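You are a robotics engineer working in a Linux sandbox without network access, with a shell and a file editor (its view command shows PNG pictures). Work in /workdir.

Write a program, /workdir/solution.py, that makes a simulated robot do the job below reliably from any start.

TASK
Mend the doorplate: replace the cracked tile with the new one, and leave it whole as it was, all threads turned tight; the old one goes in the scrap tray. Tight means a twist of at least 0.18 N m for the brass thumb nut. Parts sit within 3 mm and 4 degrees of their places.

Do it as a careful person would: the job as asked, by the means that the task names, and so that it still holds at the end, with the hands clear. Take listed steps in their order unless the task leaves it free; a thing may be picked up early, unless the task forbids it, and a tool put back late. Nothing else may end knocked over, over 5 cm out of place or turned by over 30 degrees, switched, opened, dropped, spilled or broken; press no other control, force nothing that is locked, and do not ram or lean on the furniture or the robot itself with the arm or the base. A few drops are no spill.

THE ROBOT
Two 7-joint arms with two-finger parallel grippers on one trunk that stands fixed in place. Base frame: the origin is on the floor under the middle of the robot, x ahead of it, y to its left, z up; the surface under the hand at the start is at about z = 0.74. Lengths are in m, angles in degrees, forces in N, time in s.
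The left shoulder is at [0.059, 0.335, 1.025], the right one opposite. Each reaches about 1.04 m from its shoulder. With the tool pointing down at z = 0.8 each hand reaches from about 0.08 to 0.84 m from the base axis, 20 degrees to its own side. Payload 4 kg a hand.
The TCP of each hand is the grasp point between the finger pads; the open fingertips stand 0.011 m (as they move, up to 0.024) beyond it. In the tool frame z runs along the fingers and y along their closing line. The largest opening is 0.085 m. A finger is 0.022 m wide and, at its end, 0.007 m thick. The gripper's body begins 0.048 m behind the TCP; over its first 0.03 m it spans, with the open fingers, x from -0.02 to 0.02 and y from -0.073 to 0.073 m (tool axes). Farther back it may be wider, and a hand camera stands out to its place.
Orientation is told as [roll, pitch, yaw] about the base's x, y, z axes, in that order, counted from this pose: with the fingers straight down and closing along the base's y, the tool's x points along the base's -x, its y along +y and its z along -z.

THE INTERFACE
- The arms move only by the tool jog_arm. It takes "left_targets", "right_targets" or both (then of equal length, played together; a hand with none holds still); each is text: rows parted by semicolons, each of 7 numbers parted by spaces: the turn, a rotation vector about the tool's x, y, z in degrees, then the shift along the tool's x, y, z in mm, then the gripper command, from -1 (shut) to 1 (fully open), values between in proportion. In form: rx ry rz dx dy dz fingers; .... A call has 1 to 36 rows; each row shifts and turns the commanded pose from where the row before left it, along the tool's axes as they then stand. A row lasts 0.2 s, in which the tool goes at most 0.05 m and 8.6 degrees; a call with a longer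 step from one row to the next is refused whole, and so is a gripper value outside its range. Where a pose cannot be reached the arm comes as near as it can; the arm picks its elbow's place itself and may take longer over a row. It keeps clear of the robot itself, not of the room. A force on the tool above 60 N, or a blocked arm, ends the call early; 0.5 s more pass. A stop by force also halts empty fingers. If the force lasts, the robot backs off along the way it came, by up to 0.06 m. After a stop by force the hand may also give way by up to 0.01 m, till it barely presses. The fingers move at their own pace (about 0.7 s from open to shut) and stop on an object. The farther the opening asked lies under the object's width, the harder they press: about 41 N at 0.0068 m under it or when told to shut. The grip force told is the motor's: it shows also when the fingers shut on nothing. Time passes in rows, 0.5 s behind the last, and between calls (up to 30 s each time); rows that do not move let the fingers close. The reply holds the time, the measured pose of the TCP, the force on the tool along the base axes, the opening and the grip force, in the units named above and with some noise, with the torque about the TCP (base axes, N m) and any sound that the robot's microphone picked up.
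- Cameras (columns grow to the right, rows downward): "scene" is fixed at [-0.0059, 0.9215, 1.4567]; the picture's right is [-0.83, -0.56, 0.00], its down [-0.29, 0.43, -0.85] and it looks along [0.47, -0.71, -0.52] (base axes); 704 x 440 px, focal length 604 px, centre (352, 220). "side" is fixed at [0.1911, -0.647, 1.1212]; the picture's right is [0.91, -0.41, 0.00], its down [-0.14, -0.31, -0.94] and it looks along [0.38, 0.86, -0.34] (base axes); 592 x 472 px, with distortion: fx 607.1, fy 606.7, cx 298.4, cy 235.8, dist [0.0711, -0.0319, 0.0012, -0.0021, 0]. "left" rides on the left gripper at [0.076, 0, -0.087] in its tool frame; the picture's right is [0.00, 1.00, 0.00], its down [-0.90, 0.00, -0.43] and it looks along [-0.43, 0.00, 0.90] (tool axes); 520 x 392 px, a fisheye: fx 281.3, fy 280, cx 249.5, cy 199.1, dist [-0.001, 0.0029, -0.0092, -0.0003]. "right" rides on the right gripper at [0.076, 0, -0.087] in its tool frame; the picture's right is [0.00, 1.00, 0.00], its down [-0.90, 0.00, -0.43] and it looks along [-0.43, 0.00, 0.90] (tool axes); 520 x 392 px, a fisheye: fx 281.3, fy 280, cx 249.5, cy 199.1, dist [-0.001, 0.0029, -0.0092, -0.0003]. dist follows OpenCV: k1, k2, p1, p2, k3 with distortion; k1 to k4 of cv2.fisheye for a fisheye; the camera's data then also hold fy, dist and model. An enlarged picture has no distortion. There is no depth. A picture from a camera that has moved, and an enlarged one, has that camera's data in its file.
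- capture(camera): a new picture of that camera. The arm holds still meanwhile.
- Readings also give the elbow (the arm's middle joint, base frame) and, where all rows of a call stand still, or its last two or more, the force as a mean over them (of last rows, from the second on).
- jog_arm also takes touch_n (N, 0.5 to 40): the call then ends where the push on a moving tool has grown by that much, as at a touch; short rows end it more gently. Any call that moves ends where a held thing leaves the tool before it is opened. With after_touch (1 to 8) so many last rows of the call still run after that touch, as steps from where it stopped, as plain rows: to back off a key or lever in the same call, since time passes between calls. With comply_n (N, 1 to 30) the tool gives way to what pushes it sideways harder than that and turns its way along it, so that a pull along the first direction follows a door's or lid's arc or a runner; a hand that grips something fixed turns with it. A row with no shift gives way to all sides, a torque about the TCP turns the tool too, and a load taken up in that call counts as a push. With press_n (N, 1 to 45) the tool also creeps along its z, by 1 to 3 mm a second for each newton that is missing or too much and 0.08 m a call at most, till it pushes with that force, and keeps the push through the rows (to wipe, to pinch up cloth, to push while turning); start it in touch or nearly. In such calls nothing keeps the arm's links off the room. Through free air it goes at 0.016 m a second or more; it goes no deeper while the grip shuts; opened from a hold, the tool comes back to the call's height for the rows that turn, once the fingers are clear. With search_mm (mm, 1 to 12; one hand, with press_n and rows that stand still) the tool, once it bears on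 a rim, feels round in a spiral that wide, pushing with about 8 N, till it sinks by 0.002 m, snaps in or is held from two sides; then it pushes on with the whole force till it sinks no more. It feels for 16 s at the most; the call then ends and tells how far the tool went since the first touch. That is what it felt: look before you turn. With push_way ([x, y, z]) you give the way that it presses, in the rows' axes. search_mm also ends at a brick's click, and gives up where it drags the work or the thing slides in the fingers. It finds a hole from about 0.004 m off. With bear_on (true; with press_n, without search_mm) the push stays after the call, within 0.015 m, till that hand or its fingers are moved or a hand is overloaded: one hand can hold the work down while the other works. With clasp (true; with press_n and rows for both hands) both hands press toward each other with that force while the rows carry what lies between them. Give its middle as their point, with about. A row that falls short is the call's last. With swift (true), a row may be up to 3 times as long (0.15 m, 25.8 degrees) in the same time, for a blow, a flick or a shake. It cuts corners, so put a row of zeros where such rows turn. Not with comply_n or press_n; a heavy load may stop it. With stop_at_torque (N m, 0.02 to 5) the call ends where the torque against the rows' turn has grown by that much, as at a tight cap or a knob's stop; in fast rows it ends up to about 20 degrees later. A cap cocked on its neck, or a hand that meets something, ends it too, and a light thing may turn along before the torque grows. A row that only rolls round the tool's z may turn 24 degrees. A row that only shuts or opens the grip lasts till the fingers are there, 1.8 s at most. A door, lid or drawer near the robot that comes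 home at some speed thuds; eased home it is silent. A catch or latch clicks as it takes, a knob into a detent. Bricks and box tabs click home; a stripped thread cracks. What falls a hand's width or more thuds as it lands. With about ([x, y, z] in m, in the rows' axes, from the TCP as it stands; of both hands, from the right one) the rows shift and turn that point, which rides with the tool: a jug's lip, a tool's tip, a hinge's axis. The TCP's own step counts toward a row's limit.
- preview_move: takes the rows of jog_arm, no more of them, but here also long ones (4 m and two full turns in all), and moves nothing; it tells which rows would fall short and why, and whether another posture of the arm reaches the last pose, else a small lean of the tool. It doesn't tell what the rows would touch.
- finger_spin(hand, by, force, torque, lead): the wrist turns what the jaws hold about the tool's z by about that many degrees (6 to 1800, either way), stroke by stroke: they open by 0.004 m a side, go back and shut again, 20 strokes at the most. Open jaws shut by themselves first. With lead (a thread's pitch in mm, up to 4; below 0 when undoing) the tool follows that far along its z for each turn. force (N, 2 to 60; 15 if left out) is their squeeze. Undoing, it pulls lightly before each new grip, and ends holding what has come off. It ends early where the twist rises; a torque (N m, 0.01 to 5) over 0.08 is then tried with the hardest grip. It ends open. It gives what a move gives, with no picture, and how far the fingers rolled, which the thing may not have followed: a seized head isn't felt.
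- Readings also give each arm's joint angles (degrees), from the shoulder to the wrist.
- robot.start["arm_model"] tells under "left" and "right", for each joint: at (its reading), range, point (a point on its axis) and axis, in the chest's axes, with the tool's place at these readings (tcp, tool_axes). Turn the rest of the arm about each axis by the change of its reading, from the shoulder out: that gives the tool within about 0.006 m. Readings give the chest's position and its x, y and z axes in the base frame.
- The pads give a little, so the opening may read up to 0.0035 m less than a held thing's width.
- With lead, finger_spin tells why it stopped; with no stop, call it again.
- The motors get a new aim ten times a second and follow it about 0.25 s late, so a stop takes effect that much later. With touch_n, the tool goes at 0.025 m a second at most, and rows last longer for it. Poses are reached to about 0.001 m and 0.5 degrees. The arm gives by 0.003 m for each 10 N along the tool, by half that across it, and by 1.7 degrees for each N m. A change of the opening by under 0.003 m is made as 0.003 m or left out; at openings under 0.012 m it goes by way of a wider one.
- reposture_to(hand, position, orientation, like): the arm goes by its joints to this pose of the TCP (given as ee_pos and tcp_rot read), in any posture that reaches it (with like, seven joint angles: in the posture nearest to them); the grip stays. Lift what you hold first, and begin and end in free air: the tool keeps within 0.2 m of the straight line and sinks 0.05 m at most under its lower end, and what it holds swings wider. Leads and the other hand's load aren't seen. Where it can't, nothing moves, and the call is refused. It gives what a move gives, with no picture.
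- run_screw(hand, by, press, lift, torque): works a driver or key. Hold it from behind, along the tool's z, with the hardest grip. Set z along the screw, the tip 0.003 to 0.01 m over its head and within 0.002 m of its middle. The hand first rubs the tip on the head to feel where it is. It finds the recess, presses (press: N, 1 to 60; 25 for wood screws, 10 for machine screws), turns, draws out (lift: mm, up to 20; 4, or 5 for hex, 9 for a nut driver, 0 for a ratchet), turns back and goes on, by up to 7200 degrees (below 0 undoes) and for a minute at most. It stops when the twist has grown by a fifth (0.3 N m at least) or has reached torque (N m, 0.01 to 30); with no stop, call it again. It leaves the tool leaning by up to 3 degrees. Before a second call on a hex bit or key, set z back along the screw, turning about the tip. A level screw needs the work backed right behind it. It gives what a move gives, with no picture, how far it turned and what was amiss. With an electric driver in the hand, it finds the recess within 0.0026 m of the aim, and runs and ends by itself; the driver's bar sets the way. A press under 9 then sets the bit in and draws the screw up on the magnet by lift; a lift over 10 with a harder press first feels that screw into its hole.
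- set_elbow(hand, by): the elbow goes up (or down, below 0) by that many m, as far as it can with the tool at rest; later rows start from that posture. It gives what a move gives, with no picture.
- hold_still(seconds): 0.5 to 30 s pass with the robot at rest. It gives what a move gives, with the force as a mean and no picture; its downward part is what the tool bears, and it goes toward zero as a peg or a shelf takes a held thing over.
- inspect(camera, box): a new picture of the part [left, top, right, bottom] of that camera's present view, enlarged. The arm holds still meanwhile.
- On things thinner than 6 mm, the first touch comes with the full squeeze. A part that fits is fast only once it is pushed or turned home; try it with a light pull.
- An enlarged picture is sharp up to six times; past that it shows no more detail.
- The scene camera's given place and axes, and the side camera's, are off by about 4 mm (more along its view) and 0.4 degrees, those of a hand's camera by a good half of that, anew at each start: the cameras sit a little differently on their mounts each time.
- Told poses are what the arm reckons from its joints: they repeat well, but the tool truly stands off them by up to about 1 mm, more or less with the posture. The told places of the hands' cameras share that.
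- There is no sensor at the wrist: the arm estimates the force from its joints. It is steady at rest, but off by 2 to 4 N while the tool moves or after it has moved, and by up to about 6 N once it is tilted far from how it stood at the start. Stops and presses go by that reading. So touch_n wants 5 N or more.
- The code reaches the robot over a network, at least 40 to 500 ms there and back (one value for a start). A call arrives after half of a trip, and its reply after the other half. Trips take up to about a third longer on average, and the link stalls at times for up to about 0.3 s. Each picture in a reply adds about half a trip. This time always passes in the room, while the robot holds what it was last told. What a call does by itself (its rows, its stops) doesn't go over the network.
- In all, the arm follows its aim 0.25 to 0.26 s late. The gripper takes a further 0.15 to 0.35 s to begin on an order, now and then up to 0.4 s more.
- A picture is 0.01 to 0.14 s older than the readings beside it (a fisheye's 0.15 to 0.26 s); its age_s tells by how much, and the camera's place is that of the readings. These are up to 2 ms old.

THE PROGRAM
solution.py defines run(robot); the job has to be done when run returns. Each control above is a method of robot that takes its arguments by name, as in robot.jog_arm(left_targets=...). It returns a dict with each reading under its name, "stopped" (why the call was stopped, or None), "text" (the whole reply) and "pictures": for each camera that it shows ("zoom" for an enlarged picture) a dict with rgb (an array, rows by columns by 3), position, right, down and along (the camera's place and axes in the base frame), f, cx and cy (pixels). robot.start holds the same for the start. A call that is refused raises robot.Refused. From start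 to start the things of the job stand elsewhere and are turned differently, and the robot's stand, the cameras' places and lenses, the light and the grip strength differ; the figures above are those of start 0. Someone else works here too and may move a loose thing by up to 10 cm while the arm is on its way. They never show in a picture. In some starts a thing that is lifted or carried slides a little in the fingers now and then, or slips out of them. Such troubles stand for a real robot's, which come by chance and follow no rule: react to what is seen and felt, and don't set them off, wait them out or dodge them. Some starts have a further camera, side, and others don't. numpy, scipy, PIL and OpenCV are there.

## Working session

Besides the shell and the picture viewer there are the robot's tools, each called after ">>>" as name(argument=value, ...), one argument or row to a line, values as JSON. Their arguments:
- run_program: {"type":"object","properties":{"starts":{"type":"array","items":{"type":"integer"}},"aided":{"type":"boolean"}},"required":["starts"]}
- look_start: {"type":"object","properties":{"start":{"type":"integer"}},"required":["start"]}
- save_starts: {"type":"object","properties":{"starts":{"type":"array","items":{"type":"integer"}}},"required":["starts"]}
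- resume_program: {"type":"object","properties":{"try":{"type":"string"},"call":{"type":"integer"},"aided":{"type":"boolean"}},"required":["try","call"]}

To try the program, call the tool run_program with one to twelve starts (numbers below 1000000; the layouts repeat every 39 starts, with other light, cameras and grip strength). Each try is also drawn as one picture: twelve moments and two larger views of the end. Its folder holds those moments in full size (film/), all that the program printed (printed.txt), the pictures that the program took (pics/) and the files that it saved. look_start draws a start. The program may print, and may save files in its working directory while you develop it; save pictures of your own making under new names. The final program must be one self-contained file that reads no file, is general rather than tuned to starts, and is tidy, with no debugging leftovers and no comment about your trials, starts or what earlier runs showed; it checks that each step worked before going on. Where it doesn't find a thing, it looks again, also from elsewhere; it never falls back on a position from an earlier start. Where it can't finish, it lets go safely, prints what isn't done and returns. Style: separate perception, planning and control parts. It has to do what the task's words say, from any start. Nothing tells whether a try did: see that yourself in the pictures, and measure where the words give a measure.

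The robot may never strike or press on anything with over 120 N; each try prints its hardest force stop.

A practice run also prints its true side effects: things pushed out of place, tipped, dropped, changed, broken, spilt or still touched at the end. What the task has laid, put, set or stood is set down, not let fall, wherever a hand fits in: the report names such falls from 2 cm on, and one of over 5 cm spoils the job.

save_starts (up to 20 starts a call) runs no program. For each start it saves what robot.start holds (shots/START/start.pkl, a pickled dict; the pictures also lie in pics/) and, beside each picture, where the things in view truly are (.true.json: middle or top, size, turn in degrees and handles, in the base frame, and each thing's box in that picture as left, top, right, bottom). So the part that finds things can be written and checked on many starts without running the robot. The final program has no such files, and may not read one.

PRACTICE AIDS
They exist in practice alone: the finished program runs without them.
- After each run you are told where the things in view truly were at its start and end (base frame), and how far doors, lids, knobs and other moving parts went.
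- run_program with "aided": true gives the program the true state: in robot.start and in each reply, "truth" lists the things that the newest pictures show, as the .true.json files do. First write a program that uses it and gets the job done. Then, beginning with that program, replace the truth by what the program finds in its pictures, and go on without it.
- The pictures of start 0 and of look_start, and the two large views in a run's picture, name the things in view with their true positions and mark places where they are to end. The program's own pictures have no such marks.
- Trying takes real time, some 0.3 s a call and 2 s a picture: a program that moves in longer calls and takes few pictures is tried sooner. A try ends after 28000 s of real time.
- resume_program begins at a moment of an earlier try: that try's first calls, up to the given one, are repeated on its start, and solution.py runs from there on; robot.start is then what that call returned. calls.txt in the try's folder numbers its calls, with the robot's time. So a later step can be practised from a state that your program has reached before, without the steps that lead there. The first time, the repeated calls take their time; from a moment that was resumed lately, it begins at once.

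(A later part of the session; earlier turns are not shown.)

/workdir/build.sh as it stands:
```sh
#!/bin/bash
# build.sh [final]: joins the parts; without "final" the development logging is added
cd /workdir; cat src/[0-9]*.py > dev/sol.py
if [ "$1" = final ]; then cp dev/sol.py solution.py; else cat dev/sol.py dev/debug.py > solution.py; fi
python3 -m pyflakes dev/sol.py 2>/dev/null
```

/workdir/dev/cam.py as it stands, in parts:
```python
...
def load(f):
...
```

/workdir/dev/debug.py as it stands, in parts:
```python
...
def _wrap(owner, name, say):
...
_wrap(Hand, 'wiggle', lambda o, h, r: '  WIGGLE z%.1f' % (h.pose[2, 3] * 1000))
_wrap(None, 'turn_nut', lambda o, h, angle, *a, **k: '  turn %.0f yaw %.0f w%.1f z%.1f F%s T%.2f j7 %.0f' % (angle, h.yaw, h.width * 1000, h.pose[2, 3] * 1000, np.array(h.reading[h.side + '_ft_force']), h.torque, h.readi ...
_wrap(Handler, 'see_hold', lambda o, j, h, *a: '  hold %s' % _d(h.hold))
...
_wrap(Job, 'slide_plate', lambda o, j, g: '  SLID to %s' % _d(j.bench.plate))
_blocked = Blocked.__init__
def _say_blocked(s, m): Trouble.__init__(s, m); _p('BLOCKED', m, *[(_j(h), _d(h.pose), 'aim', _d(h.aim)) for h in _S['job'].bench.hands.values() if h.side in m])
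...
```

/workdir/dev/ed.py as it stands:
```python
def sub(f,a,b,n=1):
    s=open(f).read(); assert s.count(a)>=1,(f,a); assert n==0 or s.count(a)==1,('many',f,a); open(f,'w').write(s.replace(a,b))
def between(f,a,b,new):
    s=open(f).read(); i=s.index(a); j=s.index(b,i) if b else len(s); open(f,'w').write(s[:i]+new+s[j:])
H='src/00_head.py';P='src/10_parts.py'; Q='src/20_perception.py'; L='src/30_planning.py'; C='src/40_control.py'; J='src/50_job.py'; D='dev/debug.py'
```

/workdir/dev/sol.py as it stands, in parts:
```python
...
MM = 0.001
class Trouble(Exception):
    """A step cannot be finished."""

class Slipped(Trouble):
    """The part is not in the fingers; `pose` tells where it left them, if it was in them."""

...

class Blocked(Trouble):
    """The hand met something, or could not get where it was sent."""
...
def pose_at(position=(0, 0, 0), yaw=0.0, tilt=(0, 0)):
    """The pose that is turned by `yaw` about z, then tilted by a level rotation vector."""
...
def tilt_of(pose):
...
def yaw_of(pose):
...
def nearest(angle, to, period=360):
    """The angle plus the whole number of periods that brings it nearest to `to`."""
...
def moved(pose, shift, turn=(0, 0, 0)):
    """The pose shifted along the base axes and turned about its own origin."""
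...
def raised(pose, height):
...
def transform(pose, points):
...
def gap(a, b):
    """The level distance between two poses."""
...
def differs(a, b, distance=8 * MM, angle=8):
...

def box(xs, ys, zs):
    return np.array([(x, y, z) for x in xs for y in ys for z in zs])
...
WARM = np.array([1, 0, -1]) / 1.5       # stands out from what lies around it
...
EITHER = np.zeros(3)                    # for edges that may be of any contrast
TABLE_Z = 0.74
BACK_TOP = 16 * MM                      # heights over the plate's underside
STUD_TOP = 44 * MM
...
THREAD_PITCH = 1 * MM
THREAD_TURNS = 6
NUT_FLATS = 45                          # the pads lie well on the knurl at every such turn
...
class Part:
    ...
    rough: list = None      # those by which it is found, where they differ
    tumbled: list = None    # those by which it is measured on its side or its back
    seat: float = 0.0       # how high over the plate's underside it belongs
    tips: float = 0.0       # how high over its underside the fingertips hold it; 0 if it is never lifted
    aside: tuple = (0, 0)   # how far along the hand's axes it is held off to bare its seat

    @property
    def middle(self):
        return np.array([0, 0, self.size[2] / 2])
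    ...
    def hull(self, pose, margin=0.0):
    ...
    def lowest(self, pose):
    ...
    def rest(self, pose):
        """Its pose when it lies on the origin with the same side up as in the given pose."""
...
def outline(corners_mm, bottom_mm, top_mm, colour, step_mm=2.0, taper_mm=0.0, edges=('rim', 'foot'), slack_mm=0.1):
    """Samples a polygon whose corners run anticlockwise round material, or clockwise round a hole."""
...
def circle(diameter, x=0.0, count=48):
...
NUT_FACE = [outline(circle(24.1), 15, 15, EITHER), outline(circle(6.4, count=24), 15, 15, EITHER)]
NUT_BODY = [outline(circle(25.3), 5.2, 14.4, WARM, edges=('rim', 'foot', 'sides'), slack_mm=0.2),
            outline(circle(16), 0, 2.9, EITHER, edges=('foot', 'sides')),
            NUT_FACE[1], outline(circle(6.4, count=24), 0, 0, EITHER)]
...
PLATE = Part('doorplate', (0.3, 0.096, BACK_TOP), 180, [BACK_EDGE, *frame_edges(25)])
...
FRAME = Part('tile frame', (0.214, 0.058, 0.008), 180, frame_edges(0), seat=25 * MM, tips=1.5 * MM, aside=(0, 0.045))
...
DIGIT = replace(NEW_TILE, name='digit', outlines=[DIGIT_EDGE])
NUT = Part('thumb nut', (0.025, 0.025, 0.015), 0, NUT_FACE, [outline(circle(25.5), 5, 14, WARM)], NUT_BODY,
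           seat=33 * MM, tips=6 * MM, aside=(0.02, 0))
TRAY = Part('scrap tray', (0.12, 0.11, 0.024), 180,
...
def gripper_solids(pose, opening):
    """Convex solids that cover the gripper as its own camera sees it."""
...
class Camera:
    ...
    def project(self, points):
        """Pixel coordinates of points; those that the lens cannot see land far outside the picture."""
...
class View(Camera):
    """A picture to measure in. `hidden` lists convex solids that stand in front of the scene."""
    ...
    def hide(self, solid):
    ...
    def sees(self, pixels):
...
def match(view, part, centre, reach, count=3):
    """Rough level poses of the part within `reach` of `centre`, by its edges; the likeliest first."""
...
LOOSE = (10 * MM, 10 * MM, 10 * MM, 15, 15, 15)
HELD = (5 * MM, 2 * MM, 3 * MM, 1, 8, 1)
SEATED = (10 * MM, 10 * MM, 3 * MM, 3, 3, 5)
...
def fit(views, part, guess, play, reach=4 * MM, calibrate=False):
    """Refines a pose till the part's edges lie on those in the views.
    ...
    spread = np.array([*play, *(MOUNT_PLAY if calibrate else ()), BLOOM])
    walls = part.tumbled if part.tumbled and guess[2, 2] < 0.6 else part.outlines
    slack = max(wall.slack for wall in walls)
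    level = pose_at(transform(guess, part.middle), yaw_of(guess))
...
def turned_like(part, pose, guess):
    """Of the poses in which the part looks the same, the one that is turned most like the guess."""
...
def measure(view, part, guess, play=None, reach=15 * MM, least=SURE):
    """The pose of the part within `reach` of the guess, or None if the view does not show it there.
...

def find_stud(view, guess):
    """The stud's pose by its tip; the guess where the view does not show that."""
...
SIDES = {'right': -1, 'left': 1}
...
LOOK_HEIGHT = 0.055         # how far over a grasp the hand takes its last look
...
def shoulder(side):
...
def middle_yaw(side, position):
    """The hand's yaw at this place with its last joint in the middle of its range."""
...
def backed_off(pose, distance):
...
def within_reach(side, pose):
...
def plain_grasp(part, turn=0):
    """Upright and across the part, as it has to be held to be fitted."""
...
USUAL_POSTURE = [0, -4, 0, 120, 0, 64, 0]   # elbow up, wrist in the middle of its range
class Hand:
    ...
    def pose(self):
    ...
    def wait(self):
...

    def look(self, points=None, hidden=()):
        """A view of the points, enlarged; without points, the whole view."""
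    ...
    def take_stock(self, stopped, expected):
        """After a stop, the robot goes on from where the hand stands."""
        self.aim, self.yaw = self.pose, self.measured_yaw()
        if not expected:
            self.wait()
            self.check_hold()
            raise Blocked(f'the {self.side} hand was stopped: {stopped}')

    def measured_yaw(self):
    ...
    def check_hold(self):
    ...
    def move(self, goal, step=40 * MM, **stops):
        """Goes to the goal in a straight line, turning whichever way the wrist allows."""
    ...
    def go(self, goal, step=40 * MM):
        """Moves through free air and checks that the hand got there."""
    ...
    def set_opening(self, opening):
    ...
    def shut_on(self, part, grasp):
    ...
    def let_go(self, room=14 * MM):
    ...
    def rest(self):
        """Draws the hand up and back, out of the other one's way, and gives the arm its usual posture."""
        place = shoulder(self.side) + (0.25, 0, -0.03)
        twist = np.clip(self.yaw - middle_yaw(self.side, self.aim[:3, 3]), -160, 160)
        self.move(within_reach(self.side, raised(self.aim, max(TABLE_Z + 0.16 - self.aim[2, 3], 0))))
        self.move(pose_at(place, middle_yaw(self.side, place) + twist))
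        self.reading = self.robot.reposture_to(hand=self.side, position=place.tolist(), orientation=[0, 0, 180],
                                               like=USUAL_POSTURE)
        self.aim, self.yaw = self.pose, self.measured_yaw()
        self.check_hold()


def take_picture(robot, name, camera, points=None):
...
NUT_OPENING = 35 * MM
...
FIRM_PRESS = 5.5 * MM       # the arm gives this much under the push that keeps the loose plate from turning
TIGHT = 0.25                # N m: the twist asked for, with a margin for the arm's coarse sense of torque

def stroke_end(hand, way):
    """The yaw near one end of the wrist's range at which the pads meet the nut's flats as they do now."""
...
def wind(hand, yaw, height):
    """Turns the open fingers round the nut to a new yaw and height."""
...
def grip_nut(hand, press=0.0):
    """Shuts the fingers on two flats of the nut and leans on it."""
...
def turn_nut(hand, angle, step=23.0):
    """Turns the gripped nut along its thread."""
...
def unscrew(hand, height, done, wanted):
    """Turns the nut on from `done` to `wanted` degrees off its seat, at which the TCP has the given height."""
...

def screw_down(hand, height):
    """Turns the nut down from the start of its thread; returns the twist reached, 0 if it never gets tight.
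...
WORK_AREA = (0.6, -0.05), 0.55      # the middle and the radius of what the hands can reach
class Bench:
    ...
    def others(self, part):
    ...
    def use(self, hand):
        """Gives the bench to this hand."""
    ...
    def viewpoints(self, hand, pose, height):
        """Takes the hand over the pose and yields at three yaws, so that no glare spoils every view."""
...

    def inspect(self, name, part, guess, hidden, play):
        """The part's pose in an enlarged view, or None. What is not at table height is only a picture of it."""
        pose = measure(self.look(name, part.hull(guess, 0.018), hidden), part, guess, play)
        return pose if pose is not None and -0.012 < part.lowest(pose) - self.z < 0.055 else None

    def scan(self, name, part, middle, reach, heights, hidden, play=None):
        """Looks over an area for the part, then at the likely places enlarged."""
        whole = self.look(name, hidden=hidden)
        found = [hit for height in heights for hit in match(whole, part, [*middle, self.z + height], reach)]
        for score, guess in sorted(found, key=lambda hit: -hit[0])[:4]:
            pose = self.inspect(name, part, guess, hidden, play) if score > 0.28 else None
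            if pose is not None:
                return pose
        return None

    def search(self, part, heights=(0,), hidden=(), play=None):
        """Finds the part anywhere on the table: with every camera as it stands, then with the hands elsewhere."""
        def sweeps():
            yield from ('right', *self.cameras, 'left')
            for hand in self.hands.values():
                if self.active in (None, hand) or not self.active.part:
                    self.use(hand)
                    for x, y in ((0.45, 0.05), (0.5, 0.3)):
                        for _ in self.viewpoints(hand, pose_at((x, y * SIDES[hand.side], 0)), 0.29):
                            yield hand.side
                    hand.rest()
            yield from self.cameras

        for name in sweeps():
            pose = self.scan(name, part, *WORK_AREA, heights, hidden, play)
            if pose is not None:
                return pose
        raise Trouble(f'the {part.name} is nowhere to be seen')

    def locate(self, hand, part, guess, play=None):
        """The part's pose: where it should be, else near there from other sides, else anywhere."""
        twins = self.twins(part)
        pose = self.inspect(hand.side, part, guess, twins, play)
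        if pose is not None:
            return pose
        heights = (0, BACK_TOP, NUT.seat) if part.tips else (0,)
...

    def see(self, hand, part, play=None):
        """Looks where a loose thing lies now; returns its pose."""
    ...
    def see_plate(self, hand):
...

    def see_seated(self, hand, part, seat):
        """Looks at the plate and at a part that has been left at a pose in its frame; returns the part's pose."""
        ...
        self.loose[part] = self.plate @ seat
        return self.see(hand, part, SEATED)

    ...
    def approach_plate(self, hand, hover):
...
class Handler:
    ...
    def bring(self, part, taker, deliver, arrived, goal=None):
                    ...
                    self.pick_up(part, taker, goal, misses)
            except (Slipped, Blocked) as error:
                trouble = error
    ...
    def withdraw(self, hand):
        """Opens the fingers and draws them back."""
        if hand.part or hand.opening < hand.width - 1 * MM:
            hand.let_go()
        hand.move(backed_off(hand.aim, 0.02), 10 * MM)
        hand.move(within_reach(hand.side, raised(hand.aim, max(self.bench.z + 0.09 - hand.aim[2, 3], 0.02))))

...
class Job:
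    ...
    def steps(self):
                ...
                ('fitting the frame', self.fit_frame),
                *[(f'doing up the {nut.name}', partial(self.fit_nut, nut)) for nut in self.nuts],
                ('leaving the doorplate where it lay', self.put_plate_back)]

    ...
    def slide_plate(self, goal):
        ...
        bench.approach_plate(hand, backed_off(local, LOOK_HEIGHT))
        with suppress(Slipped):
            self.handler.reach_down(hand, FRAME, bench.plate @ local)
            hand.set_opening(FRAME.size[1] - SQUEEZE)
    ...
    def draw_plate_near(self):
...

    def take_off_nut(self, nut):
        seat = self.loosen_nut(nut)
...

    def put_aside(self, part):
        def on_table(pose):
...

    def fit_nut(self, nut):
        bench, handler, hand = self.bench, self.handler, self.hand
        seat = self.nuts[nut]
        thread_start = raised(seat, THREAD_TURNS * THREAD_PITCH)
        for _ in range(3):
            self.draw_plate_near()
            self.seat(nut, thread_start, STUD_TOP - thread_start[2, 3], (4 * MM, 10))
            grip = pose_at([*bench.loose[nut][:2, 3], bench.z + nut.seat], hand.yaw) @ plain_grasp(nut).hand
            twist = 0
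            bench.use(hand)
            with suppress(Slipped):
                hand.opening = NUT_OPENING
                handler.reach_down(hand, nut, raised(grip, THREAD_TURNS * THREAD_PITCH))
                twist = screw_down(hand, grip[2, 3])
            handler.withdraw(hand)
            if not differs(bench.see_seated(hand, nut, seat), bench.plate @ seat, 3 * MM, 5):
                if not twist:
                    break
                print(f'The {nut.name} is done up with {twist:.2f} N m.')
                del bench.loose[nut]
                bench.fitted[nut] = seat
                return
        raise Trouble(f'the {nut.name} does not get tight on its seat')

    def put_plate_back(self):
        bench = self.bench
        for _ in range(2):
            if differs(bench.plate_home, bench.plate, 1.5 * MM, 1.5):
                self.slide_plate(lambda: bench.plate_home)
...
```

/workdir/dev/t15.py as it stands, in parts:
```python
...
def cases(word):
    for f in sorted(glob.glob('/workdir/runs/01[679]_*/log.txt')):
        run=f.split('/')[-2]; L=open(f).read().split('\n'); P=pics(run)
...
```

```bash
cd /workdir/dev && sed -i "s#01\[679\]_\*#0[12][0679]_*#" t15.py && cat > t23.py <<'EOF'
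from t15 import *
from t20 import handpose
C=[x for x in cases('nut') if not x[0].startswith('016')]
np.set_printoptions(precision=2)
E=replace(NUT,outlines=NUT_FACE+[outline(circle(25.3),5.2,14.4,EITHER,slack_mm=0.2)])
R=[]
for run,c,f,M,p,b,h,nm in C:
    v=View(load(f),M); H=handpose(f)
    for s in gripper_solids(H,0.024): v.hide(s)
    g=pose_at(p[:3,3],yaw_of(p)); g=moved(g,(v.eye-g[:3,3])*(-b*MM)/(v.eye-g[:3,3])[2])
    r=[]
    for part in (NUT,E):
        o=fit([v],part,g,HELD); l=np.linalg.inv(H)@o.pose
        r+=[l[0,3]*1e3,l[1,3]*1e3,(o.pose[2,3]-g[2,3])*1e3,tilt_of(l)[1],o.support]
    R.append(r)
R=np.array(R); print(len(R)); print(np.median(R,0)); print(R.std(0)); D=R[:,5:]-R[:,:5]; print('diff',np.median(D,0),D.std(0),np.abs(D).max(0))
EOF
python3 t23.py; grep -h "WIGGLE" ../runs/020_*/log.txt | wc -l; for f in ../runs/020_*/log.txt; do echo $f $(sed -n '/fitting the new/,$p' $f | grep -A4 "  hold" | grep "feel" | awk '{print $6}'); done
```

```text
92
[-0.33  0.19  0.43  0.32  0.89 -0.59  0.18  0.66  0.55  0.91]
[0.81 0.25 0.46 0.42 0.07 0.93 0.26 0.44 0.48 0.06]
diff [-0.21 -0.01  0.12  0.27  0.02] [0.37 0.05 0.4  0.29 0.03] [1.44 0.34 1.49 1.2  0.1 ]
1
../runs/020_start1/log.txt
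../runs/020_start17/log.txt 6.0 6.0 5.9 6.6
../runs/020_start19/log.txt 6.1 5.7 5.8
../runs/020_start24/log.txt
../runs/020_start25/log.txt 5.8 6.0 5.8 5.8
../runs/020_start27/log.txt 5.8 6.0 6.1 5.8
../runs/020_start30/log.txt 5.9 6.0 5.1 6.4
../runs/020_start38/log.txt 5.6 5.7 5.8 5.6
../runs/020_start43/log.txt 6.2 6.5 4.2 5.8
../runs/020_start47/log.txt 6.0 6.0 5.6 5.0
../runs/020_start63/log.txt 5.9 5.7 5.4 12.0
../runs/020_start64/log.txt 5.6 6.3 6.0 6.4
```

```bash
cd /workdir/dev && cat >> t23.py <<'EOF'
idx=np.argsort(-np.abs(D[:,0]))[:4]; ims=[[],[]]
for i in idx:
    run,c,f,M,p,b,h,nm=C[i]; print(run,c,R[i])
    v=View(load(f),M); H=handpose(f)
    for s in gripper_solids(H,0.024): v.hide(s)
    g=pose_at(p[:3,3],yaw_of(p)); g=moved(g,(v.eye-g[:3,3])*(-b*MM)/(v.eye-g[:3,3])[2])
    for k,part in enumerate((NUT,E)):
        o=fit([v],part,g,HELD); K=1600; im=draw(v,part,o.pose,K); x,y=(v.project(transform(o.pose,part.middle))*K/max(v.rgb.shape[:2])).astype(int)
        im=np.pad(im,((200,200),(200,200),(0,0))); ims[k].append(im[y:y+400,x:x+400])
cv2.imwrite('/tmp/m.png',np.vstack([np.hstack(r) for r in ims]))
EOF
python3 t23.py; grep -B8 -A6 WIGGLE ../runs/020_start63/log.txt | cut -c1-170
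```

```text
92
[-0.33  0.19  0.43  0.32  0.89 -0.59  0.18  0.66  0.55  0.91]
[0.81 0.25 0.46 0.42 0.07 0.93 0.26 0.44 0.48 0.06]
diff [-0.21 -0.01  0.12  0.27  0.02] [0.37 0.05 0.4  0.29 0.03] [1.44 0.34 1.49 1.2  0.1 ]
017_start73 304 [-0.72  0.52  0.3   0.71  0.82 -2.16  0.53  1.79  1.91  0.87]
017_start49 347 [-0.45  0.54 -0.09  0.7   0.8  -1.84  0.53  1.37  1.85  0.87]
017_start46 309 [-1.36 -0.01  0.45  0.77  0.92 -2.71 -0.01  1.87  1.81  0.94]
017_start44 354 [-0.37 -0.31  0.25  0.45  0.84 -1.68 -0.3   1.6   1.34  0.92]
 822.5 c413   see right thumb nut mid [ 626.7 -214.   748.3] low 740.8 up[ 0.  0. 10.] foot y-131.9 t[-0.  0.]   TRUTH brass t err [ 0.7 -1.   1.3] tilt 0
 827.3 c415   feel right short 0.2 xy[1.2 0.5] F[2.2 0.9 0.8] w35.6 j[ -4  57 -31  76  32  56 -30]
 829.3 c416   shut right thumb nut w23.9 f35 [ 627.9 -213.5  771.1] y-176.6 t[-0.2 -0.3]
 835.1 c420       fit right thumb nut 1.00 [ 706.7 -171.1  791.3] y175.6 t[-0.2 -0.6] d[-0.6  0.2 -3.6]
 835.1 c420   hold [  0.5   0.3 -33.6] y45.0 t[-0.3  0.5]
 835.1 c420       fit doorplate 0.71 [ 659.1 -118.3  741.1] y-49.7 t[0. 0.] d[-1.8 -0.9  0.5]
 835.1 c420       fit stud 0.86 [ 717.9 -187.9  741. ] y175.3 t[ 0. -0.] d[-0.1 -0.1 -0. ]
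 840.5 c424   feel right short 12.0 xy[0.8 0.1] F[ 1.2 -0.6 -0.3] w23.9 touch j[  6  65 -21  43  20  76 -70]
 843.4 c425   WIGGLE z819.5
 846.2 c427   feel right short 7.5 xy[0.3 0.6] F[ 1.2 -0.6 -0.6] w23.9 touch j[  6  65 -21  42  19  76 -70]
 850.4 c432       fit doorplate 0.70 [ 659.1 -116.8  741.2] y-49.7 t[0.1 0. ] d[-0.   1.6  0.6]
 850.4 c432       fit doorplate 0.70 [ 659.1 -116.7  741.2] y-49.7 t[0.1 0. ] d[-0.  -0.9  0.6]
 851.8 c434       fit right thumb nut 0.99 [ 717.7 -186.2  779.9] y175.3 t[-0.1 -0.5] d[-0.3 -0.1  0.4]
 851.8 c434   see right thumb nut mid [ 717.7 -186.2  787.4] low 779.9 up[ 0.  0. 10.] foot y175.3 t[-0.  0.]   TRUTH brass t err [ 0.7 -0.2  1.4] tilt 0
 857.2 c436   feel right short 0.1 xy[0.3 0. ] F[ 0.7  0.4 -0.6] w35.1 j[  6  65 -20  44  19  74 -70]
```

View /tmp/m.png

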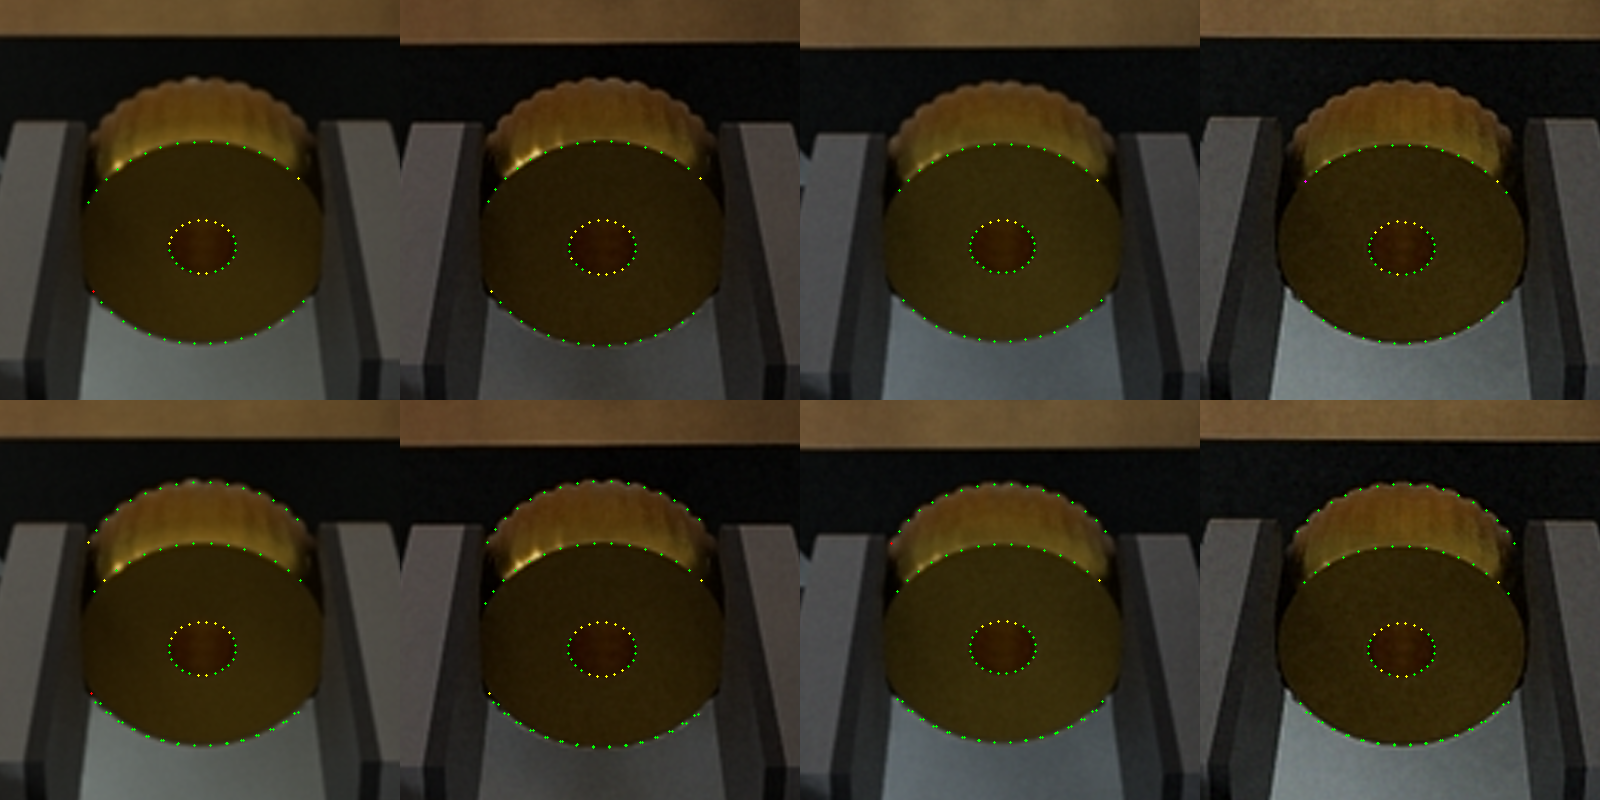

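```bash
cd /workdir && cat > dev/t24.py <<'EOF'
import re,glob,sys,numpy as np
A=[];IDLE=[]
for f in sorted(glob.glob(sys.argv[1] if len(sys.argv)>1 else 'runs/0[12][790]_*/log.txt')):
    run=f.split('/')[1]; seqs=[];cur=None
    for l in open(f):
        if '== doing up' in l or '== screwing' in l: cur=[];seqs.append(cur)
        m=re.search(r'turn (-\d+) yaw (\S+) w(\S+) z(\S+) F\[(.*?)\] T(\S+)',l)
        if m and cur is not None: cur.append((float(m[1]),float(m[3]),float(m[4]),float(m[5].split()[2]),float(m[6])))
    for s in seqs:
        if not s: continue
        s=np.array(s); fine=s[s[:,0]>=-15]; far=s[s[:,0]<-15]
        if not len(fine): continue
        w0=fine[0,1]; a=-np.cumsum(fine[:,0]); k=np.flatnonzero(fine[:,1]>w0+0.15); k=k[0] if len(k) else len(fine)
        print(run[2:3],run[9:],'far%.0f'%far[:,0].sum(),'w0 %.1f'%w0,'F%.0f'%fine[0,3],'idle %.2f'%np.r_[far[:,4],fine[:max(k-2,0),4]].mean(),'at %3.0f'%a[min(k,len(a)-1)],' '.join('%.1f/%.2f'%(x[1]-w0,x[4]) for x in fine[max(k-2,0):k+5]))
        IDLE+=list(far[:,4])+list(fine[:max(k-2,0),4])
        for x in fine[:k+5]: A.append((x[1]-w0,x[4]))
A=np.array(A); print('idle',np.mean(IDLE),np.std(IDLE))
for lo,hi in ((.15,.5),(.5,.85),(.85,1.25),(1.25,1.6),(1.6,2.5)):
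    t=A[(A[:,0]>lo)&(A[:,0]<=hi),1]; print(lo,hi,len(t),t.mean().round(2) if len(t) else '',t.std().round(2) if len(t) else '')
EOF
python3 dev/t24.py
```

```text
7 44 far-2085 w0 24.1 F9 idle 0.11 at 100 0.0/0.32 0.0/0.40 0.3/0.49
7 44 far-2085 w0 24.1 F10 idle 0.12 at 105 0.0/0.21 0.0/0.24 0.3/0.34 0.3/0.50 1.1/0.49 1.4/0.55
7 45 far-2085 w0 24.2 F7 idle -0.06 at 100 0.0/0.20 0.0/0.28
7 45 far-2085 w0 24.2 F14 idle -0.04 at 100 0.0/0.19 0.0/0.22 0.4/0.32
7 46 far-2085 w0 24.0 F8 idle 0.19 at 110 0.0/0.19 0.0/0.40 0.4/0.49 0.8/0.63 1.6/0.56
7 46 far-2085 w0 24.0 F10 idle 0.18 at 100 0.0/0.32 0.0/0.15 0.4/0.47 0.4/0.64
7 49 far-2085 w0 23.9 F10 idle -0.00 at 105 0.0/0.00 0.0/0.09 0.5/0.38 0.5/0.45 0.5/0.24
7 49 far-2085 w0 23.9 F15 idle -0.03 at 105 0.0/0.17 0.0/0.28 0.5/0.41
7 58 far-2085 w0 24.0 F8 idle 0.06 at  95 0.0/0.01 0.0/0.22 0.4/0.40 0.8/0.42 1.2/0.21
7 58 far-2085 w0 24.0 F8 idle 0.02 at 100 0.0/0.38 0.0/0.18 0.4/0.26 0.4/0.44 1.2/0.43
7 66 far-2085 w0 24.1 F8 idle 0.00 at  85 0.0/0.18 0.0/0.29
7 66 far-2085 w0 24.1 F6 idle -0.02 at 105 0.0/0.18 0.0/0.30 0.4/0.35 0.4/0.53
7 73 far-2085 w0 24.1 F8 idle 0.23 at 105 0.0/0.52 0.0/0.53 0.3/0.65
7 73 far-2085 w0 24.1 F12 idle 0.21 at 100 0.0/0.37 0.0/0.34 0.3/0.40 0.3/0.49 0.8/0.58 1.1/0.49
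7 77 far-2085 w0 23.9 F9 idle -0.05 at 100 0.0/-0.05 0.0/-0.07 0.5/0.37 0.5/0.39 0.9/0.38
7 77 far-2085 w0 23.9 F10 idle -0.07 at  95 0.0/0.14 0.0/0.45
9 43 far-2085 w0 24.0 F12 idle -0.04 at 105 0.0/-0.11 0.0/0.28 0.3/0.23 0.3/0.41
9 43 far-2085 w0 24.0 F11 idle -0.03 at 105 0.0/-0.06 0.0/0.17 0.3/0.40 0.3/0.40
9 63 far-2085 w0 23.9 F6 idle 0.05 at 105 0.0/0.03 0.0/0.09 0.5/0.51 0.5/0.33 0.8/0.40
9 63 far-2085 w0 23.9 F7 idle 0.05 at 100 0.0/0.18 0.0/0.45
0 17 far-2085 w0 24.0 F7 idle 0.05 at 105 0.0/0.21 0.0/0.11 0.4/0.52
0 17 far-2085 w0 24.0 F9 idle 0.05 at 115 0.0/0.25 0.0/0.28 0.4/0.42
0 19 far-2085 w0 24.0 F7 idle 0.08 at 100 0.0/0.10 0.0/0.18 0.3/0.37 1.0/0.27 1.3/0.24 1.6/0.34 1.9/0.35
0 25 far-2085 w0 24.0 F8 idle 0.06 at 105 0.0/0.02 0.0/0.10 0.3/0.44 0.9/0.37 1.2/0.52
0 25 far-2085 w0 24.0 F7 idle 0.01 at 105 0.0/-0.01 0.0/0.08 0.3/0.48
0 27 far-2085 w0 24.1 F13 idle 0.08 at 100 0.0/0.22 0.0/0.28 0.4/0.26 0.4/0.58
0 27 far-2085 w0 24.1 F12 idle 0.04 at 105 0.0/0.32 0.0/0.42 0.4/0.47
0 30 far-2085 w0 24.0 F9 idle 0.05 at 105 0.0/0.02 0.0/0.18 0.4/0.50 1.2/0.32 1.6/0.35
0 30 far-2085 w0 24.0 F7 idle 0.07 at 105 0.0/0.12 0.0/0.37 0.4/0.42 1.2/0.48
0 38 far-2085 w0 24.1 F12 idle 0.01 at 110 0.0/0.00 0.0/0.22 0.4/0.32 0.7/0.35
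0 38 far-2085 w0 24.1 F11 idle 0.05 at 100 0.0/0.21 0.0/0.30 0.4/0.31 1.1/0.20 1.4/0.20 1.7/0.13 1.7/0.21
0 43 far-2085 w0 24.0 F11 idle -0.00 at  95 0.0/0.27 0.0/0.25
0 43 far-2085 w0 24.0 F12 idle -0.06 at 100 0.0/0.22 0.0/0.39
0 47 far-2085 w0 24.1 F10 idle 0.10 at 100 0.0/0.13 0.0/0.31 0.4/0.49 0.4/0.47
0 47 far-2085 w0 24.1 F9 idle 0.05 at 105 0.0/0.35 0.0/0.47 0.4/0.42
0 63 far-2085 w0 23.9 F9 idle 0.04 at 105 0.0/0.06 0.0/0.11 0.5/0.45 0.5/0.52
0 63 far-2085 w0 23.9 F6 idle -0.01 at 100 0.0/0.23 0.0/0.39 0.5/0.25
0 64 far-2085 w0 24.0 F11 idle 0.11 at 105 0.0/0.13 0.0/0.19 0.4/0.48 0.8/0.43 1.6/0.56
0 64 far-2085 w0 24.0 F8 idle 0.11 at 105 0.0/0.17 0.0/0.12 0.4/0.56
idle 0.04400835073068894 0.11433116721460342
0.15 0.5 47 0.43 0.1
0.5 0.85 6 0.47 0.1
0.85 1.25 11 0.38 0.11
1.25 1.6 3 0.33 0.16
1.6 2.5 7 0.36 0.15
```

```bash
cd /workdir && cp -r src src_020 && cat > /tmp/e2.py <<'EOF'
import sys; sys.path.insert(0,'dev')
from ed import *
# exceptions
sub(H,'''class Slipped(Trouble):''','''class Mishap(Trouble):
    """A move has gone wrong, but is worth another try."""


class Slipped(Mishap):''')
sub(H,'class Blocked(Trouble):','class Blocked(Mishap):')
# nut model
sub(P,'''    tumbled: list = None    # those by which it is measured on its side or its back
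''','''    tumbled: list = None    # those by which it is measured on its side or its back
    held: list = None       # and those by which it is measured between the fingers
''')
sub(P,'''NUT = Part('thumb nut', (0.025, 0.025, 0.015), 0, NUT_FACE, [outline(circle(25.5), 5, 14, WARM)], NUT_BODY,
           seat=33 * MM, tips=6 * MM, aside=(0.02, 0))''','''NUT = Part('thumb nut', (0.025, 0.025, 0.015), 0, [*NUT_FACE, NUT_KNURL], [outline(circle(25.5), 5, 14, WARM)],
           NUT_BODY, NUT_FACE, seat=33 * MM, tips=6 * MM, aside=(0.02, 0))''')
sub(P,'''NUT_BODY = [outline(circle(25.3), 5.2, 14.4, WARM, edges=('rim', 'foot', 'sides'), slack_mm=0.2),
''','''NUT_KNURL = outline(circle(25.3), 5.2, 14.4, EITHER, slack_mm=0.2)
NUT_BODY = [replace(NUT_KNURL, colour=WARM, edges=('rim', 'foot', 'sides')),
''')
sub(Q,'''    walls = part.tumbled if part.tumbled and guess[2, 2] < 0.6 else part.outlines
''','''    walls = (part.tumbled if fallen(guess) else part.held if play is HELD else None) or part.outlines
''')
sub(H,'''def box(xs''','''def fallen(pose):
    """Whether a part in this pose lies on its side or its back."""
    return pose[2, 2] < 0.6


def box(xs''')
# control
between(C,'''        place = shoulder(self.side) + (0.25''','''        self.aim, self.yaw = self.pose, self.measured_yaw()
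        self.check_hold()


def take''','''        place = shoulder(self.side) + (0.25, 0, -0.03)
        twist = np.clip(self.yaw - middle_yaw(self.side, self.aim[:3, 3]), -160, 160)
        self.move(within_reach(self.side, raised(self.aim, max(TABLE_Z + 0.16 - self.aim[2, 3], 0))))
        for share in (1, 1, 0.5, 0):
            self.move(pose_at(place, middle_yaw(self.side, place) + share * twist))
            with suppress(self.robot.Refused):
                self.reading = self.robot.reposture_to(hand=self.side, position=place.tolist(),
                                                       orientation=[0, 0, 180], like=USUAL_POSTURE)
                break
''')
between(C,'''    @property
    def torque(self):''','''    @property
    def part_pose''','')
sub(C,'''    def look(self, points=None, hidden=()):''','''    def read_torque(self):
        """The torque on the hand about the vertical, as a mean at rest, since single readings scatter."""
        torques = []
        for _ in range(5):
            self.wait()
            torques.append(self.reading[f'{self.side}_ft_torque'][2])
        return np.mean(torques)

    def look(self, points=None, hidden=()):''')
sub(C,'TIGHT = 0.25  ','TIGHT = 0.22  ')
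between(C,'def screw_down(',None,'''def run_down(hand, height, turns):
    """Turns the nut down its thread, to just short of its seat, at which the TCP has the given height."""
    to_go, margin = round(turns * 360), 30
    while to_go > margin:
        wind(hand, stroke_end(hand, 1), height + to_go / 360 * THREAD_PITCH)
        grip_nut(hand, 1.5 * MM)
        angle = min(round(hand.yaw - stroke_end(hand, -1)), to_go - margin)
        turn_nut(hand, -angle)
        to_go -= angle


def loosen(hand):
    """Breaks the gripped nut loose."""
    turn_nut(hand, FIRST_TURN, 5)
    return True


def tighten(hand):
    """Turns the gripped nut on by up to a quarter turn; returns the twist reached, or 0 if it is not tight yet.

    A nut that will go no farther prises the pads apart with its knurl. The twist is measured just then.
    """
    narrowest = hand.width
    for _ in range(9):
        turn_nut(hand, -10, 8)
        if hand.width > narrowest + 0.2 * MM:
            loaded = hand.read_torque()
            hand.set_opening(NUT_OPENING)
            twist = loaded - hand.read_torque()
            return twist if twist > TIGHT else 0
        narrowest = min(narrowest, hand.width)
    return 0
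''')
sub(C,'''TIGHT = 0.22  ''','''FIRST_TURN = 30             # by which a nut is broken loose
TIGHT = 0.22  ''')
# bench
between(J,'''    def inspect(self, name''','''    def see(self, hand''','''    def inspect(self, name, part, guess, hidden, play):
        """The part's pose in an enlarged view, or None.

        What is not at table height is only a picture of the part. A fallen tile shows no digit to be told by,
        so it counts only where no other tile lies.
        """
        view = self.look(name, part.hull(guess, 0.018), hidden)
        pose = measure(view, part, guess, play)
        if pose is None or not -0.012 < part.lowest(pose) - self.z < 0.055:
            return None
        for other, at in self.others(part).items():
            if fallen(pose) and other.size == part.size:
                view.hide(other.hull(at))
        return pose if not fallen(pose) or view.sees(view.project(transform(pose, [[part.middle]]))) else None

    def scan(self, name, part, middle, reach, heights, hidden, play=None):
        """Looks over an area for the part, then at the likely places enlarged; yields what it finds there."""
        whole = self.look(name, hidden=hidden)
        found = [hit for height in heights for hit in match(whole, part, [*middle, self.z + height], reach)]
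        for score, guess in sorted(found, key=lambda hit: -hit[0])[:4]:
            pose = self.inspect(name, part, guess, hidden, play) if score > 0.28 else None
            if pose is not None:
                yield pose

    def search(self, part, heights=(0,), hidden=(), play=None):
        """Finds the part anywhere on the table: with every camera as it stands, then with the hands elsewhere."""
        def sweeps():
            yield from ('right', *self.cameras, 'left')
            for hand in self.hands.values():
                if self.active in (None, hand) or not self.active.part:
                    self.use(hand)
                    for x, y in ((0.45, 0.05), (0.5, 0.3)):
                        for _ in self.viewpoints(hand, pose_at((x, y * SIDES[hand.side], 0)), 0.29):
                            yield hand.side
                    hand.rest()
            yield from self.cameras

        pose = likeliest(pose for name in sweeps() for pose in self.scan(name, part, *WORK_AREA, heights, hidden, play))
        if pose is None:
            raise Trouble(f'the {part.name} is nowhere to be seen')
        return pose

    def locate(self, hand, part, guess, play=None):
        """The part's pose: where it should be, else near there from other sides, else anywhere."""
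        twins = self.twins(part)
        heights = (0, BACK_TOP, NUT.seat) if part.tips else (0,)
        pose = self.inspect(hand.side, part, guess, twins, play)
        if pose is None:
            pose = likeliest(pose for _ in self.viewpoints(hand, guess, 0.15)
                             for pose in self.scan(hand.side, part, guess[:2, 3], 0.2, heights, twins))
        if pose is None:
            pose = self.search(part, heights, twins)
            self.use(hand)
        return turned_like(part, pose, guess)

''')
sub(Q,'''def find_stud(''','''def likeliest(poses):
    """The first of the poses that is upright, since fallen parts are rare and easily mistaken; else the first."""
    first = None
    for pose in poses:
        if not fallen(pose):
            return pose
        first = pose if first is None else first
    return first


def find_stud(''')
sub(J,'except (Slipped, Blocked) as error:','except Mishap as error:')
sub(J,'''        if hand.part or hand.opening < hand.width - 1 * MM:
            hand.let_go()
        hand.move(backed_off(hand.aim, 0.02), 10 * MM)
''','''        with suppress(Mishap):      # a part that has just slipped may stop the arm once more
            if hand.part or hand.opening < hand.width - 1 * MM:
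                hand.let_go()
            hand.move(backed_off(hand.aim, 0.02), 10 * MM)
''')
sub(J,'''        with suppress(Slipped):
            self.handler.reach_down(hand, FRAME''','''        with suppress(Mishap):
            self.handler.reach_down(hand, FRAME''')
between(J,'''    def take_off_nut(self, nut):''','''    def put_aside''','''    def force_nut(self, nut, start, turn, tries):
        """Leans on the seated nut and calls `turn` till that succeeds; returns its result and the hand's pose.

        The wrist begins `start` off its middle. If the plate turns along, the hand leans harder the next time.
        """
        bench, hand = self.bench, self.hand
        press = FIRM_PRESS
        for _ in range(tries):
            self.draw_plate_near()
            position = (bench.plate @ self.nuts[nut])[:3, 3]
            yaw = nearest(0, middle_yaw(hand.side, position) + start - yaw_of(bench.plate), NUT_FLATS)
            local = self.nuts[nut] @ plain_grasp(nut, yaw).hand
            hand.opening = NUT_OPENING + 5 * MM
            bench.approach_plate(hand, backed_off(local, LOOK_HEIGHT))
            grip = bench.plate @ local
            with suppress(Mishap):
                self.handler.reach_down(hand, nut, grip)
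                grip_nut(hand, press)
                result = turn(hand)
                wind(hand, hand.yaw, grip[2, 3])
                plate = measure(bench.look(hand.side), PLATE, bench.plate, reach=0.08)
                if plate is not None and differs(bench.plate, plate, 0.03, 15):
                    bench.plate = plate
                    press = min(press + FIRM_PRESS / 2, 2.5 * FIRM_PRESS)
                elif result:
                    return result, grip
            self.handler.withdraw(hand)
        raise Trouble(f'the {nut.name} does not turn as it should')

    def take_off_nut(self, nut):
        bench, hand, seat = self.bench, self.hand, self.nuts[nut]
        del bench.fitted[nut]
        for _ in range(3):
            _, grip = self.force_nut(nut, -160, loosen, 4)
            bench.loose[nut] = bench.plate @ seat
            with suppress(Mishap):
                self.free_nut(nut, grip[2, 3])
            if not hand.part:
                self.handler.withdraw(hand)
            if hand.part or gap(bench.see_seated(hand, nut, seat, None), bench.plate @ seat) > 3 * MM:
                self.put_aside(nut)
                return
        raise Trouble(f'the {nut.name} stays on its stud')

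    def free_nut(self, nut, height):
        """Undoes the loose nut and lifts it off its stud, unless the plate comes up with it."""
        bench, hand = self.bench, self.hand
        done = FIRST_TURN
        for wanted in 360 * (THREAD_TURNS + np.array([0.75, 2, 4])):
            unscrew(hand, height, done, wanted)
            hand.shut_on(nut, plain_grasp(nut))
            hand.go(raised(hand.aim, 0.015), 4 * MM)
            plate = measure(bench.look(hand.side), PLATE, bench.plate, LOOSE)
            if plate is None or (plate @ self.nuts[nut])[2, 3] < bench.z + nut.seat + 5 * MM:
                return
            hand.go(raised(hand.aim, -0.015), 4 * MM)
            hand.let_go()
            done = wanted
        raise Trouble(f'the {nut.name} does not come off its stud')

''')
sub(J,'def see_seated(self, hand, part, seat):','def see_seated(self, hand, part, seat, play=SEATED):')
sub(J,'return self.see(hand, part, SEATED)','return self.see(hand, part, play)')
between(J,'''    def fit_nut(self, nut):''','''    def put_plate_back''','''    def fit_nut(self, nut):
        """Sets the nut on its stud and runs it down to the frame."""
        bench, handler, hand, seat = self.bench, self.handler, self.hand, self.nuts[nut]
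        thread_start = raised(seat, THREAD_TURNS * THREAD_PITCH)
        for _ in range(3):
            self.draw_plate_near()
            self.seat(nut, thread_start, STUD_TOP - thread_start[2, 3], (4 * MM, 10))
            grip = pose_at([*bench.loose[nut][:2, 3], bench.z + nut.seat], hand.yaw) @ plain_grasp(nut).hand
            turns = (bench.loose[nut][2, 3] - bench.z - nut.seat) / THREAD_PITCH
            turns = THREAD_TURNS if turns > THREAD_TURNS - 1 else turns - 1
            with suppress(Mishap):
                hand.opening = NUT_OPENING
                handler.reach_down(hand, nut, raised(grip, turns * THREAD_PITCH))
                run_down(hand, grip[2, 3], turns)
            handler.withdraw(hand)
            if not differs(bench.see_seated(hand, nut, seat), bench.plate @ seat, 3 * MM, 5):
                del bench.loose[nut]
                bench.fitted[nut] = seat
                return
        raise Trouble(f'the {nut.name} does not run down its thread')

    def tighten_nut(self, nut):
        twist, _ = self.force_nut(nut, 45, tighten, 16)
        print(f'The {nut.name} is tightened with {twist:.2f} N m.')
        self.handler.withdraw(self.hand)
        self.bench.see_plate(self.hand)

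''')
sub(J,'''                *[(f'doing up the {nut.name}', partial(self.fit_nut, nut)) for nut in self.nuts],
''','''                *[(f'fitting the {nut.name}', partial(self.fit_nut, nut)) for nut in self.nuts],
                *[(f'tightening the {nut.name}', partial(self.tighten_nut, nut)) for nut in self.nuts],
''')
sub(D,"h.torque,","h.reading[h.side + '_ft_torque'][2],")
sub(D,"_blocked = ","_wrap(Hand, 'read_torque', lambda o, h: '  torque %.2f w%.1f' % (o, h.width * 1000))\n_blocked = ")
EOF
python3 /tmp/e2.py; sed -i '/pyflakes/d' build.sh; ./build.sh; awk 'length>120' src/*.py; cd dev; python3 -c "import sol"; grep -n "def withdraw" -A10 sol.py
```

```text
1423:    def withdraw(self, hand):
1424-        """Opens the fingers and draws them back."""
1425-        with suppress(Mishap):      # a part that has just slipped may stop the arm once more
1426-            if hand.part or hand.opening < hand.width - 1 * MM:
1427-                hand.let_go()
1428-            hand.move(backed_off(hand.aim, 0.02), 10 * MM)
1429-        hand.move(within_reach(hand.side, raised(hand.aim, max(self.bench.z + 0.09 - hand.aim[2, 3], 0.02))))
1430-
1431-    def carry_over(self, hand, place):
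1432-        above = raised(place, self.bench.z + CARRY_HEIGHT - hand.part.lowest(place))
1433-        self.bench.travel(hand, within_reach(hand.side, above @ np.linalg.inv(hand.hold)))
```

```bash
cd /workdir && for f in runs/019_*/log.txt runs/020_*/log.txt; do grep -v "      fit\|      match" $f | grep -B5 "RECOVERED from: the .* slipped" | grep "shut\|stopped\|see \|hold" | cut -c1-150 | sed "s#^#${f:9:8} #; s/(right hand): the held.*//"; done | head -70
```

```text
start47/  495.8 c219   see tile frame mid [675.6 -26.7 743. ] low 739.0 up[ 0.  0. 10.] foot y-90.5 t[-0.  0.]   TRUTH tile fr err [-0.4 -0.7 -1. ] tilt 0
start47/  503.2 c222   shut tile frame w58.0 f37 [674.8 -27.4 759.7] y-90.9 t[-0.1  0.1]
start47/  504.9 c223    stopped: stopped in row 6 
start47/  509.4 c228   see tile frame mid [674.7 -26.9 743. ] low 739.0 up[ 0.  0. 10.] foot y-90.9 t[-0.  0.]   TRUTH tile fr err [-0.3 -0.9 -1. ] tilt 0
start47/ 1305.4 c912   see tile frame mid [566.   -2.5 768. ] low 764.0 up[ 0.  0. 10.] foot y-90.4 t[-0.  0.]   TRUTH tile fr err [ 0.  -0.5 -1. ] tilt 0
start47/ 1312.3 c915   shut tile frame w58.0 f37 [566.1  -1.4 785. ] y-90.4 t[0.3 0.1]
start47/ 1318.3 c921   see tile frame mid [566.2  -2.6 768.4] low 764.4 up[ 0.  0. 10.] foot y-90.7 t[-0.  0.]   TRUTH tile fr err [ 0.2 -0.6 -0.6] tilt 0
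start47/ 1321.5 c924   see tile frame mid [566.1  -3.1 768.2] low 764.2 up[ 0.  0. 10.] foot y-90.7 t[-0.  0.]   TRUTH tile fr err [ 0.1 -1.1 -0.8] tilt 0
start47/ 1330.5 c929   shut tile frame w58.0 f37 [565.9  -3.4 785.6] y-90.9 t[0.3 0.1]
start47/ 1333.5 c931    stopped: stopped in row 2 
start47/ 1338.1 c936   see tile frame mid [508.8  -5.5 759.2] low 755.2 up[ 0.  0. 10.] foot y-91.2 t[-0.  0.]   TRUTH tile fr err [-0.2 -0.5 -0.8] tilt 1
start63/  883.6 c496   see right thumb nut mid [ 626.6 -214.   748.1] low 740.6 up[ 0.  0. 10.] foot y-131.6 t[-0.  0.]   TRUTH brass t err [1.6 0.  1.1] tilt 
start63/  890.6 c499   shut right thumb nut w23.9 f36 [ 626.6 -213.8  770.4] y-176.7 t[0.1 0. ]
start63/  892.4 c500    stopped: stopped in row 7 
start63/  896.7 c505   see right thumb nut mid [ 626.3 -214.   748. ] low 740.5 up[ 0.  0. 10.] foot y-131.7 t[-0.  0.]   TRUTH brass t err [ 0.3 -0.   1. ] ti
start17/  326.3 c145   shut tile frame w58.0 f39 [540.4  39.9 786. ] y-132.5 t[-0.1  0.1]
start17/  328.6 c147    stopped: stopped in row 1 
start17/  332.6 c152   see tile frame mid [539.8  40.5 769. ] low 765.0 up[ 0.  0. 10.] foot y-132.4 t[-0.  0.]   TRUTH tile fr err [-0.2 -0.5 -0. ] tilt 0
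start17/  384.9 c187   see cracked tile mid [538.9  39.8 757.2] low 750.7 up[ 0.  0. 10.] foot y-133.1 t[-0.  0.]   TRUTH cracked err [-1.1 -1.2 -0.8] tilt 0
start17/  391.5 c190   shut cracked tile w50.0 f39 [538.4  39.9 777.4] y-132.9 t[-0.1 -0. ]
start17/  392.8 c191    stopped: stopped in row 5 (left hand): the held thing left the tool; the commanded pose is now the measured one
start17/  396.6 c196   see cracked tile mid [538.5  39.4 757.4] low 750.9 up[ 0.  0. 10.] foot y-133.3 t[-0.  0.]   TRUTH cracked err [-1.5 -0.6 -0.6] tilt 0
start19/  514.8 c200   shut cracked tile w49.9 f27 [506.8  14.  767.2] y110.9 t[-0.1 -0.1]
start19/  519.5 c202    stopped: stopped in row 5 (left hand): the held thing left the tool; the commanded pose is now the measured one
start19/  533.2 c212   see cracked tile mid [604.1  88.5 746.1] low 739.6 up[ 0.  0. 10.] foot y-81.3 t[-0.  0.]   TRUTH cracked err [0.1 1.5 0.1] tilt 0
start27/  587.4 c262   shut new tile w50.0 f33 [ 772.9 -399.5  767.6] y-119.2 t[0.6 0.5]
start27/  592.9 c264    stopped: stopped in row 9 
start27/  603.5 c274   see new tile mid [ 600.  -167.2  746.4] low 739.9 up[ 0.  0. 10.] foot y-60.0 t[-0.  0.]   TRUTH new til err [-0.  -0.2  0.4] tilt 0
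start43/  225.5 c99   see left thumb nut mid [580.5 -30.4 785.4] low 777.9 up[ 0.  0. 10.] foot y-117.6 t[-0.  0.]   TRUTH brass t err [-0.5 -0.4 -0.6] tilt 0
start43/  555.4 c258   see tile frame mid [ 404.7 -119.4  743.4] low 739.4 up[ 0.  0. 10.] foot y-92.1 t[-0.  0.]   TRUTH tile fr err [-0.3 -0.4 -0.6] tilt 0
start43/  562.7 c261   shut tile frame w58.1 f32 [ 403.8 -119.6  760.4] y-92.2 t[-0.2 -0.2]
start43/  567.3 c263    stopped: stopped in row 4 
start43/  572.3 c268   see tile frame mid [ 520.7 -119.4  764.2] low 753.7 up[-2.1  0.   9.8] foot y-91.6 t[ -0.  -11.9]   TRUTH tile fr err [-0.3  0.6  0.2] t
start43/  614.4 c294   shut left thumb nut w24.0 f32 [488.8 -35.3 769.8] y-162.2 t[ 0.1 -0.1]
start43/  619.6 c296    stopped: stopped in row 9 
start43/  631.4 c306   see left thumb nut mid [555.6 -47.4 775.9] low 763.4 up[-4.5  1.4  8.8] foot y-48.8 t[ -8.5 -26.8]   TRUTH brass t err [ 4.6 -1.4 -4.1] 
start63/  527.4 c254   shut new tile w49.9 f36 [ 746.2 -308.5  767.7] y120.6 t[0.3 0.2]
start63/  532.0 c256    stopped: stopped in row 7 
start63/  543.0 c266   see new tile mid [ 734.4 -265.7  755.9] low 740.5 up[ 4.1 -1.3  9. ] foot y162.7 t[ 7.7 24. ]   TRUTH new til err [0.4 1.3 0.9] tilt 25
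```

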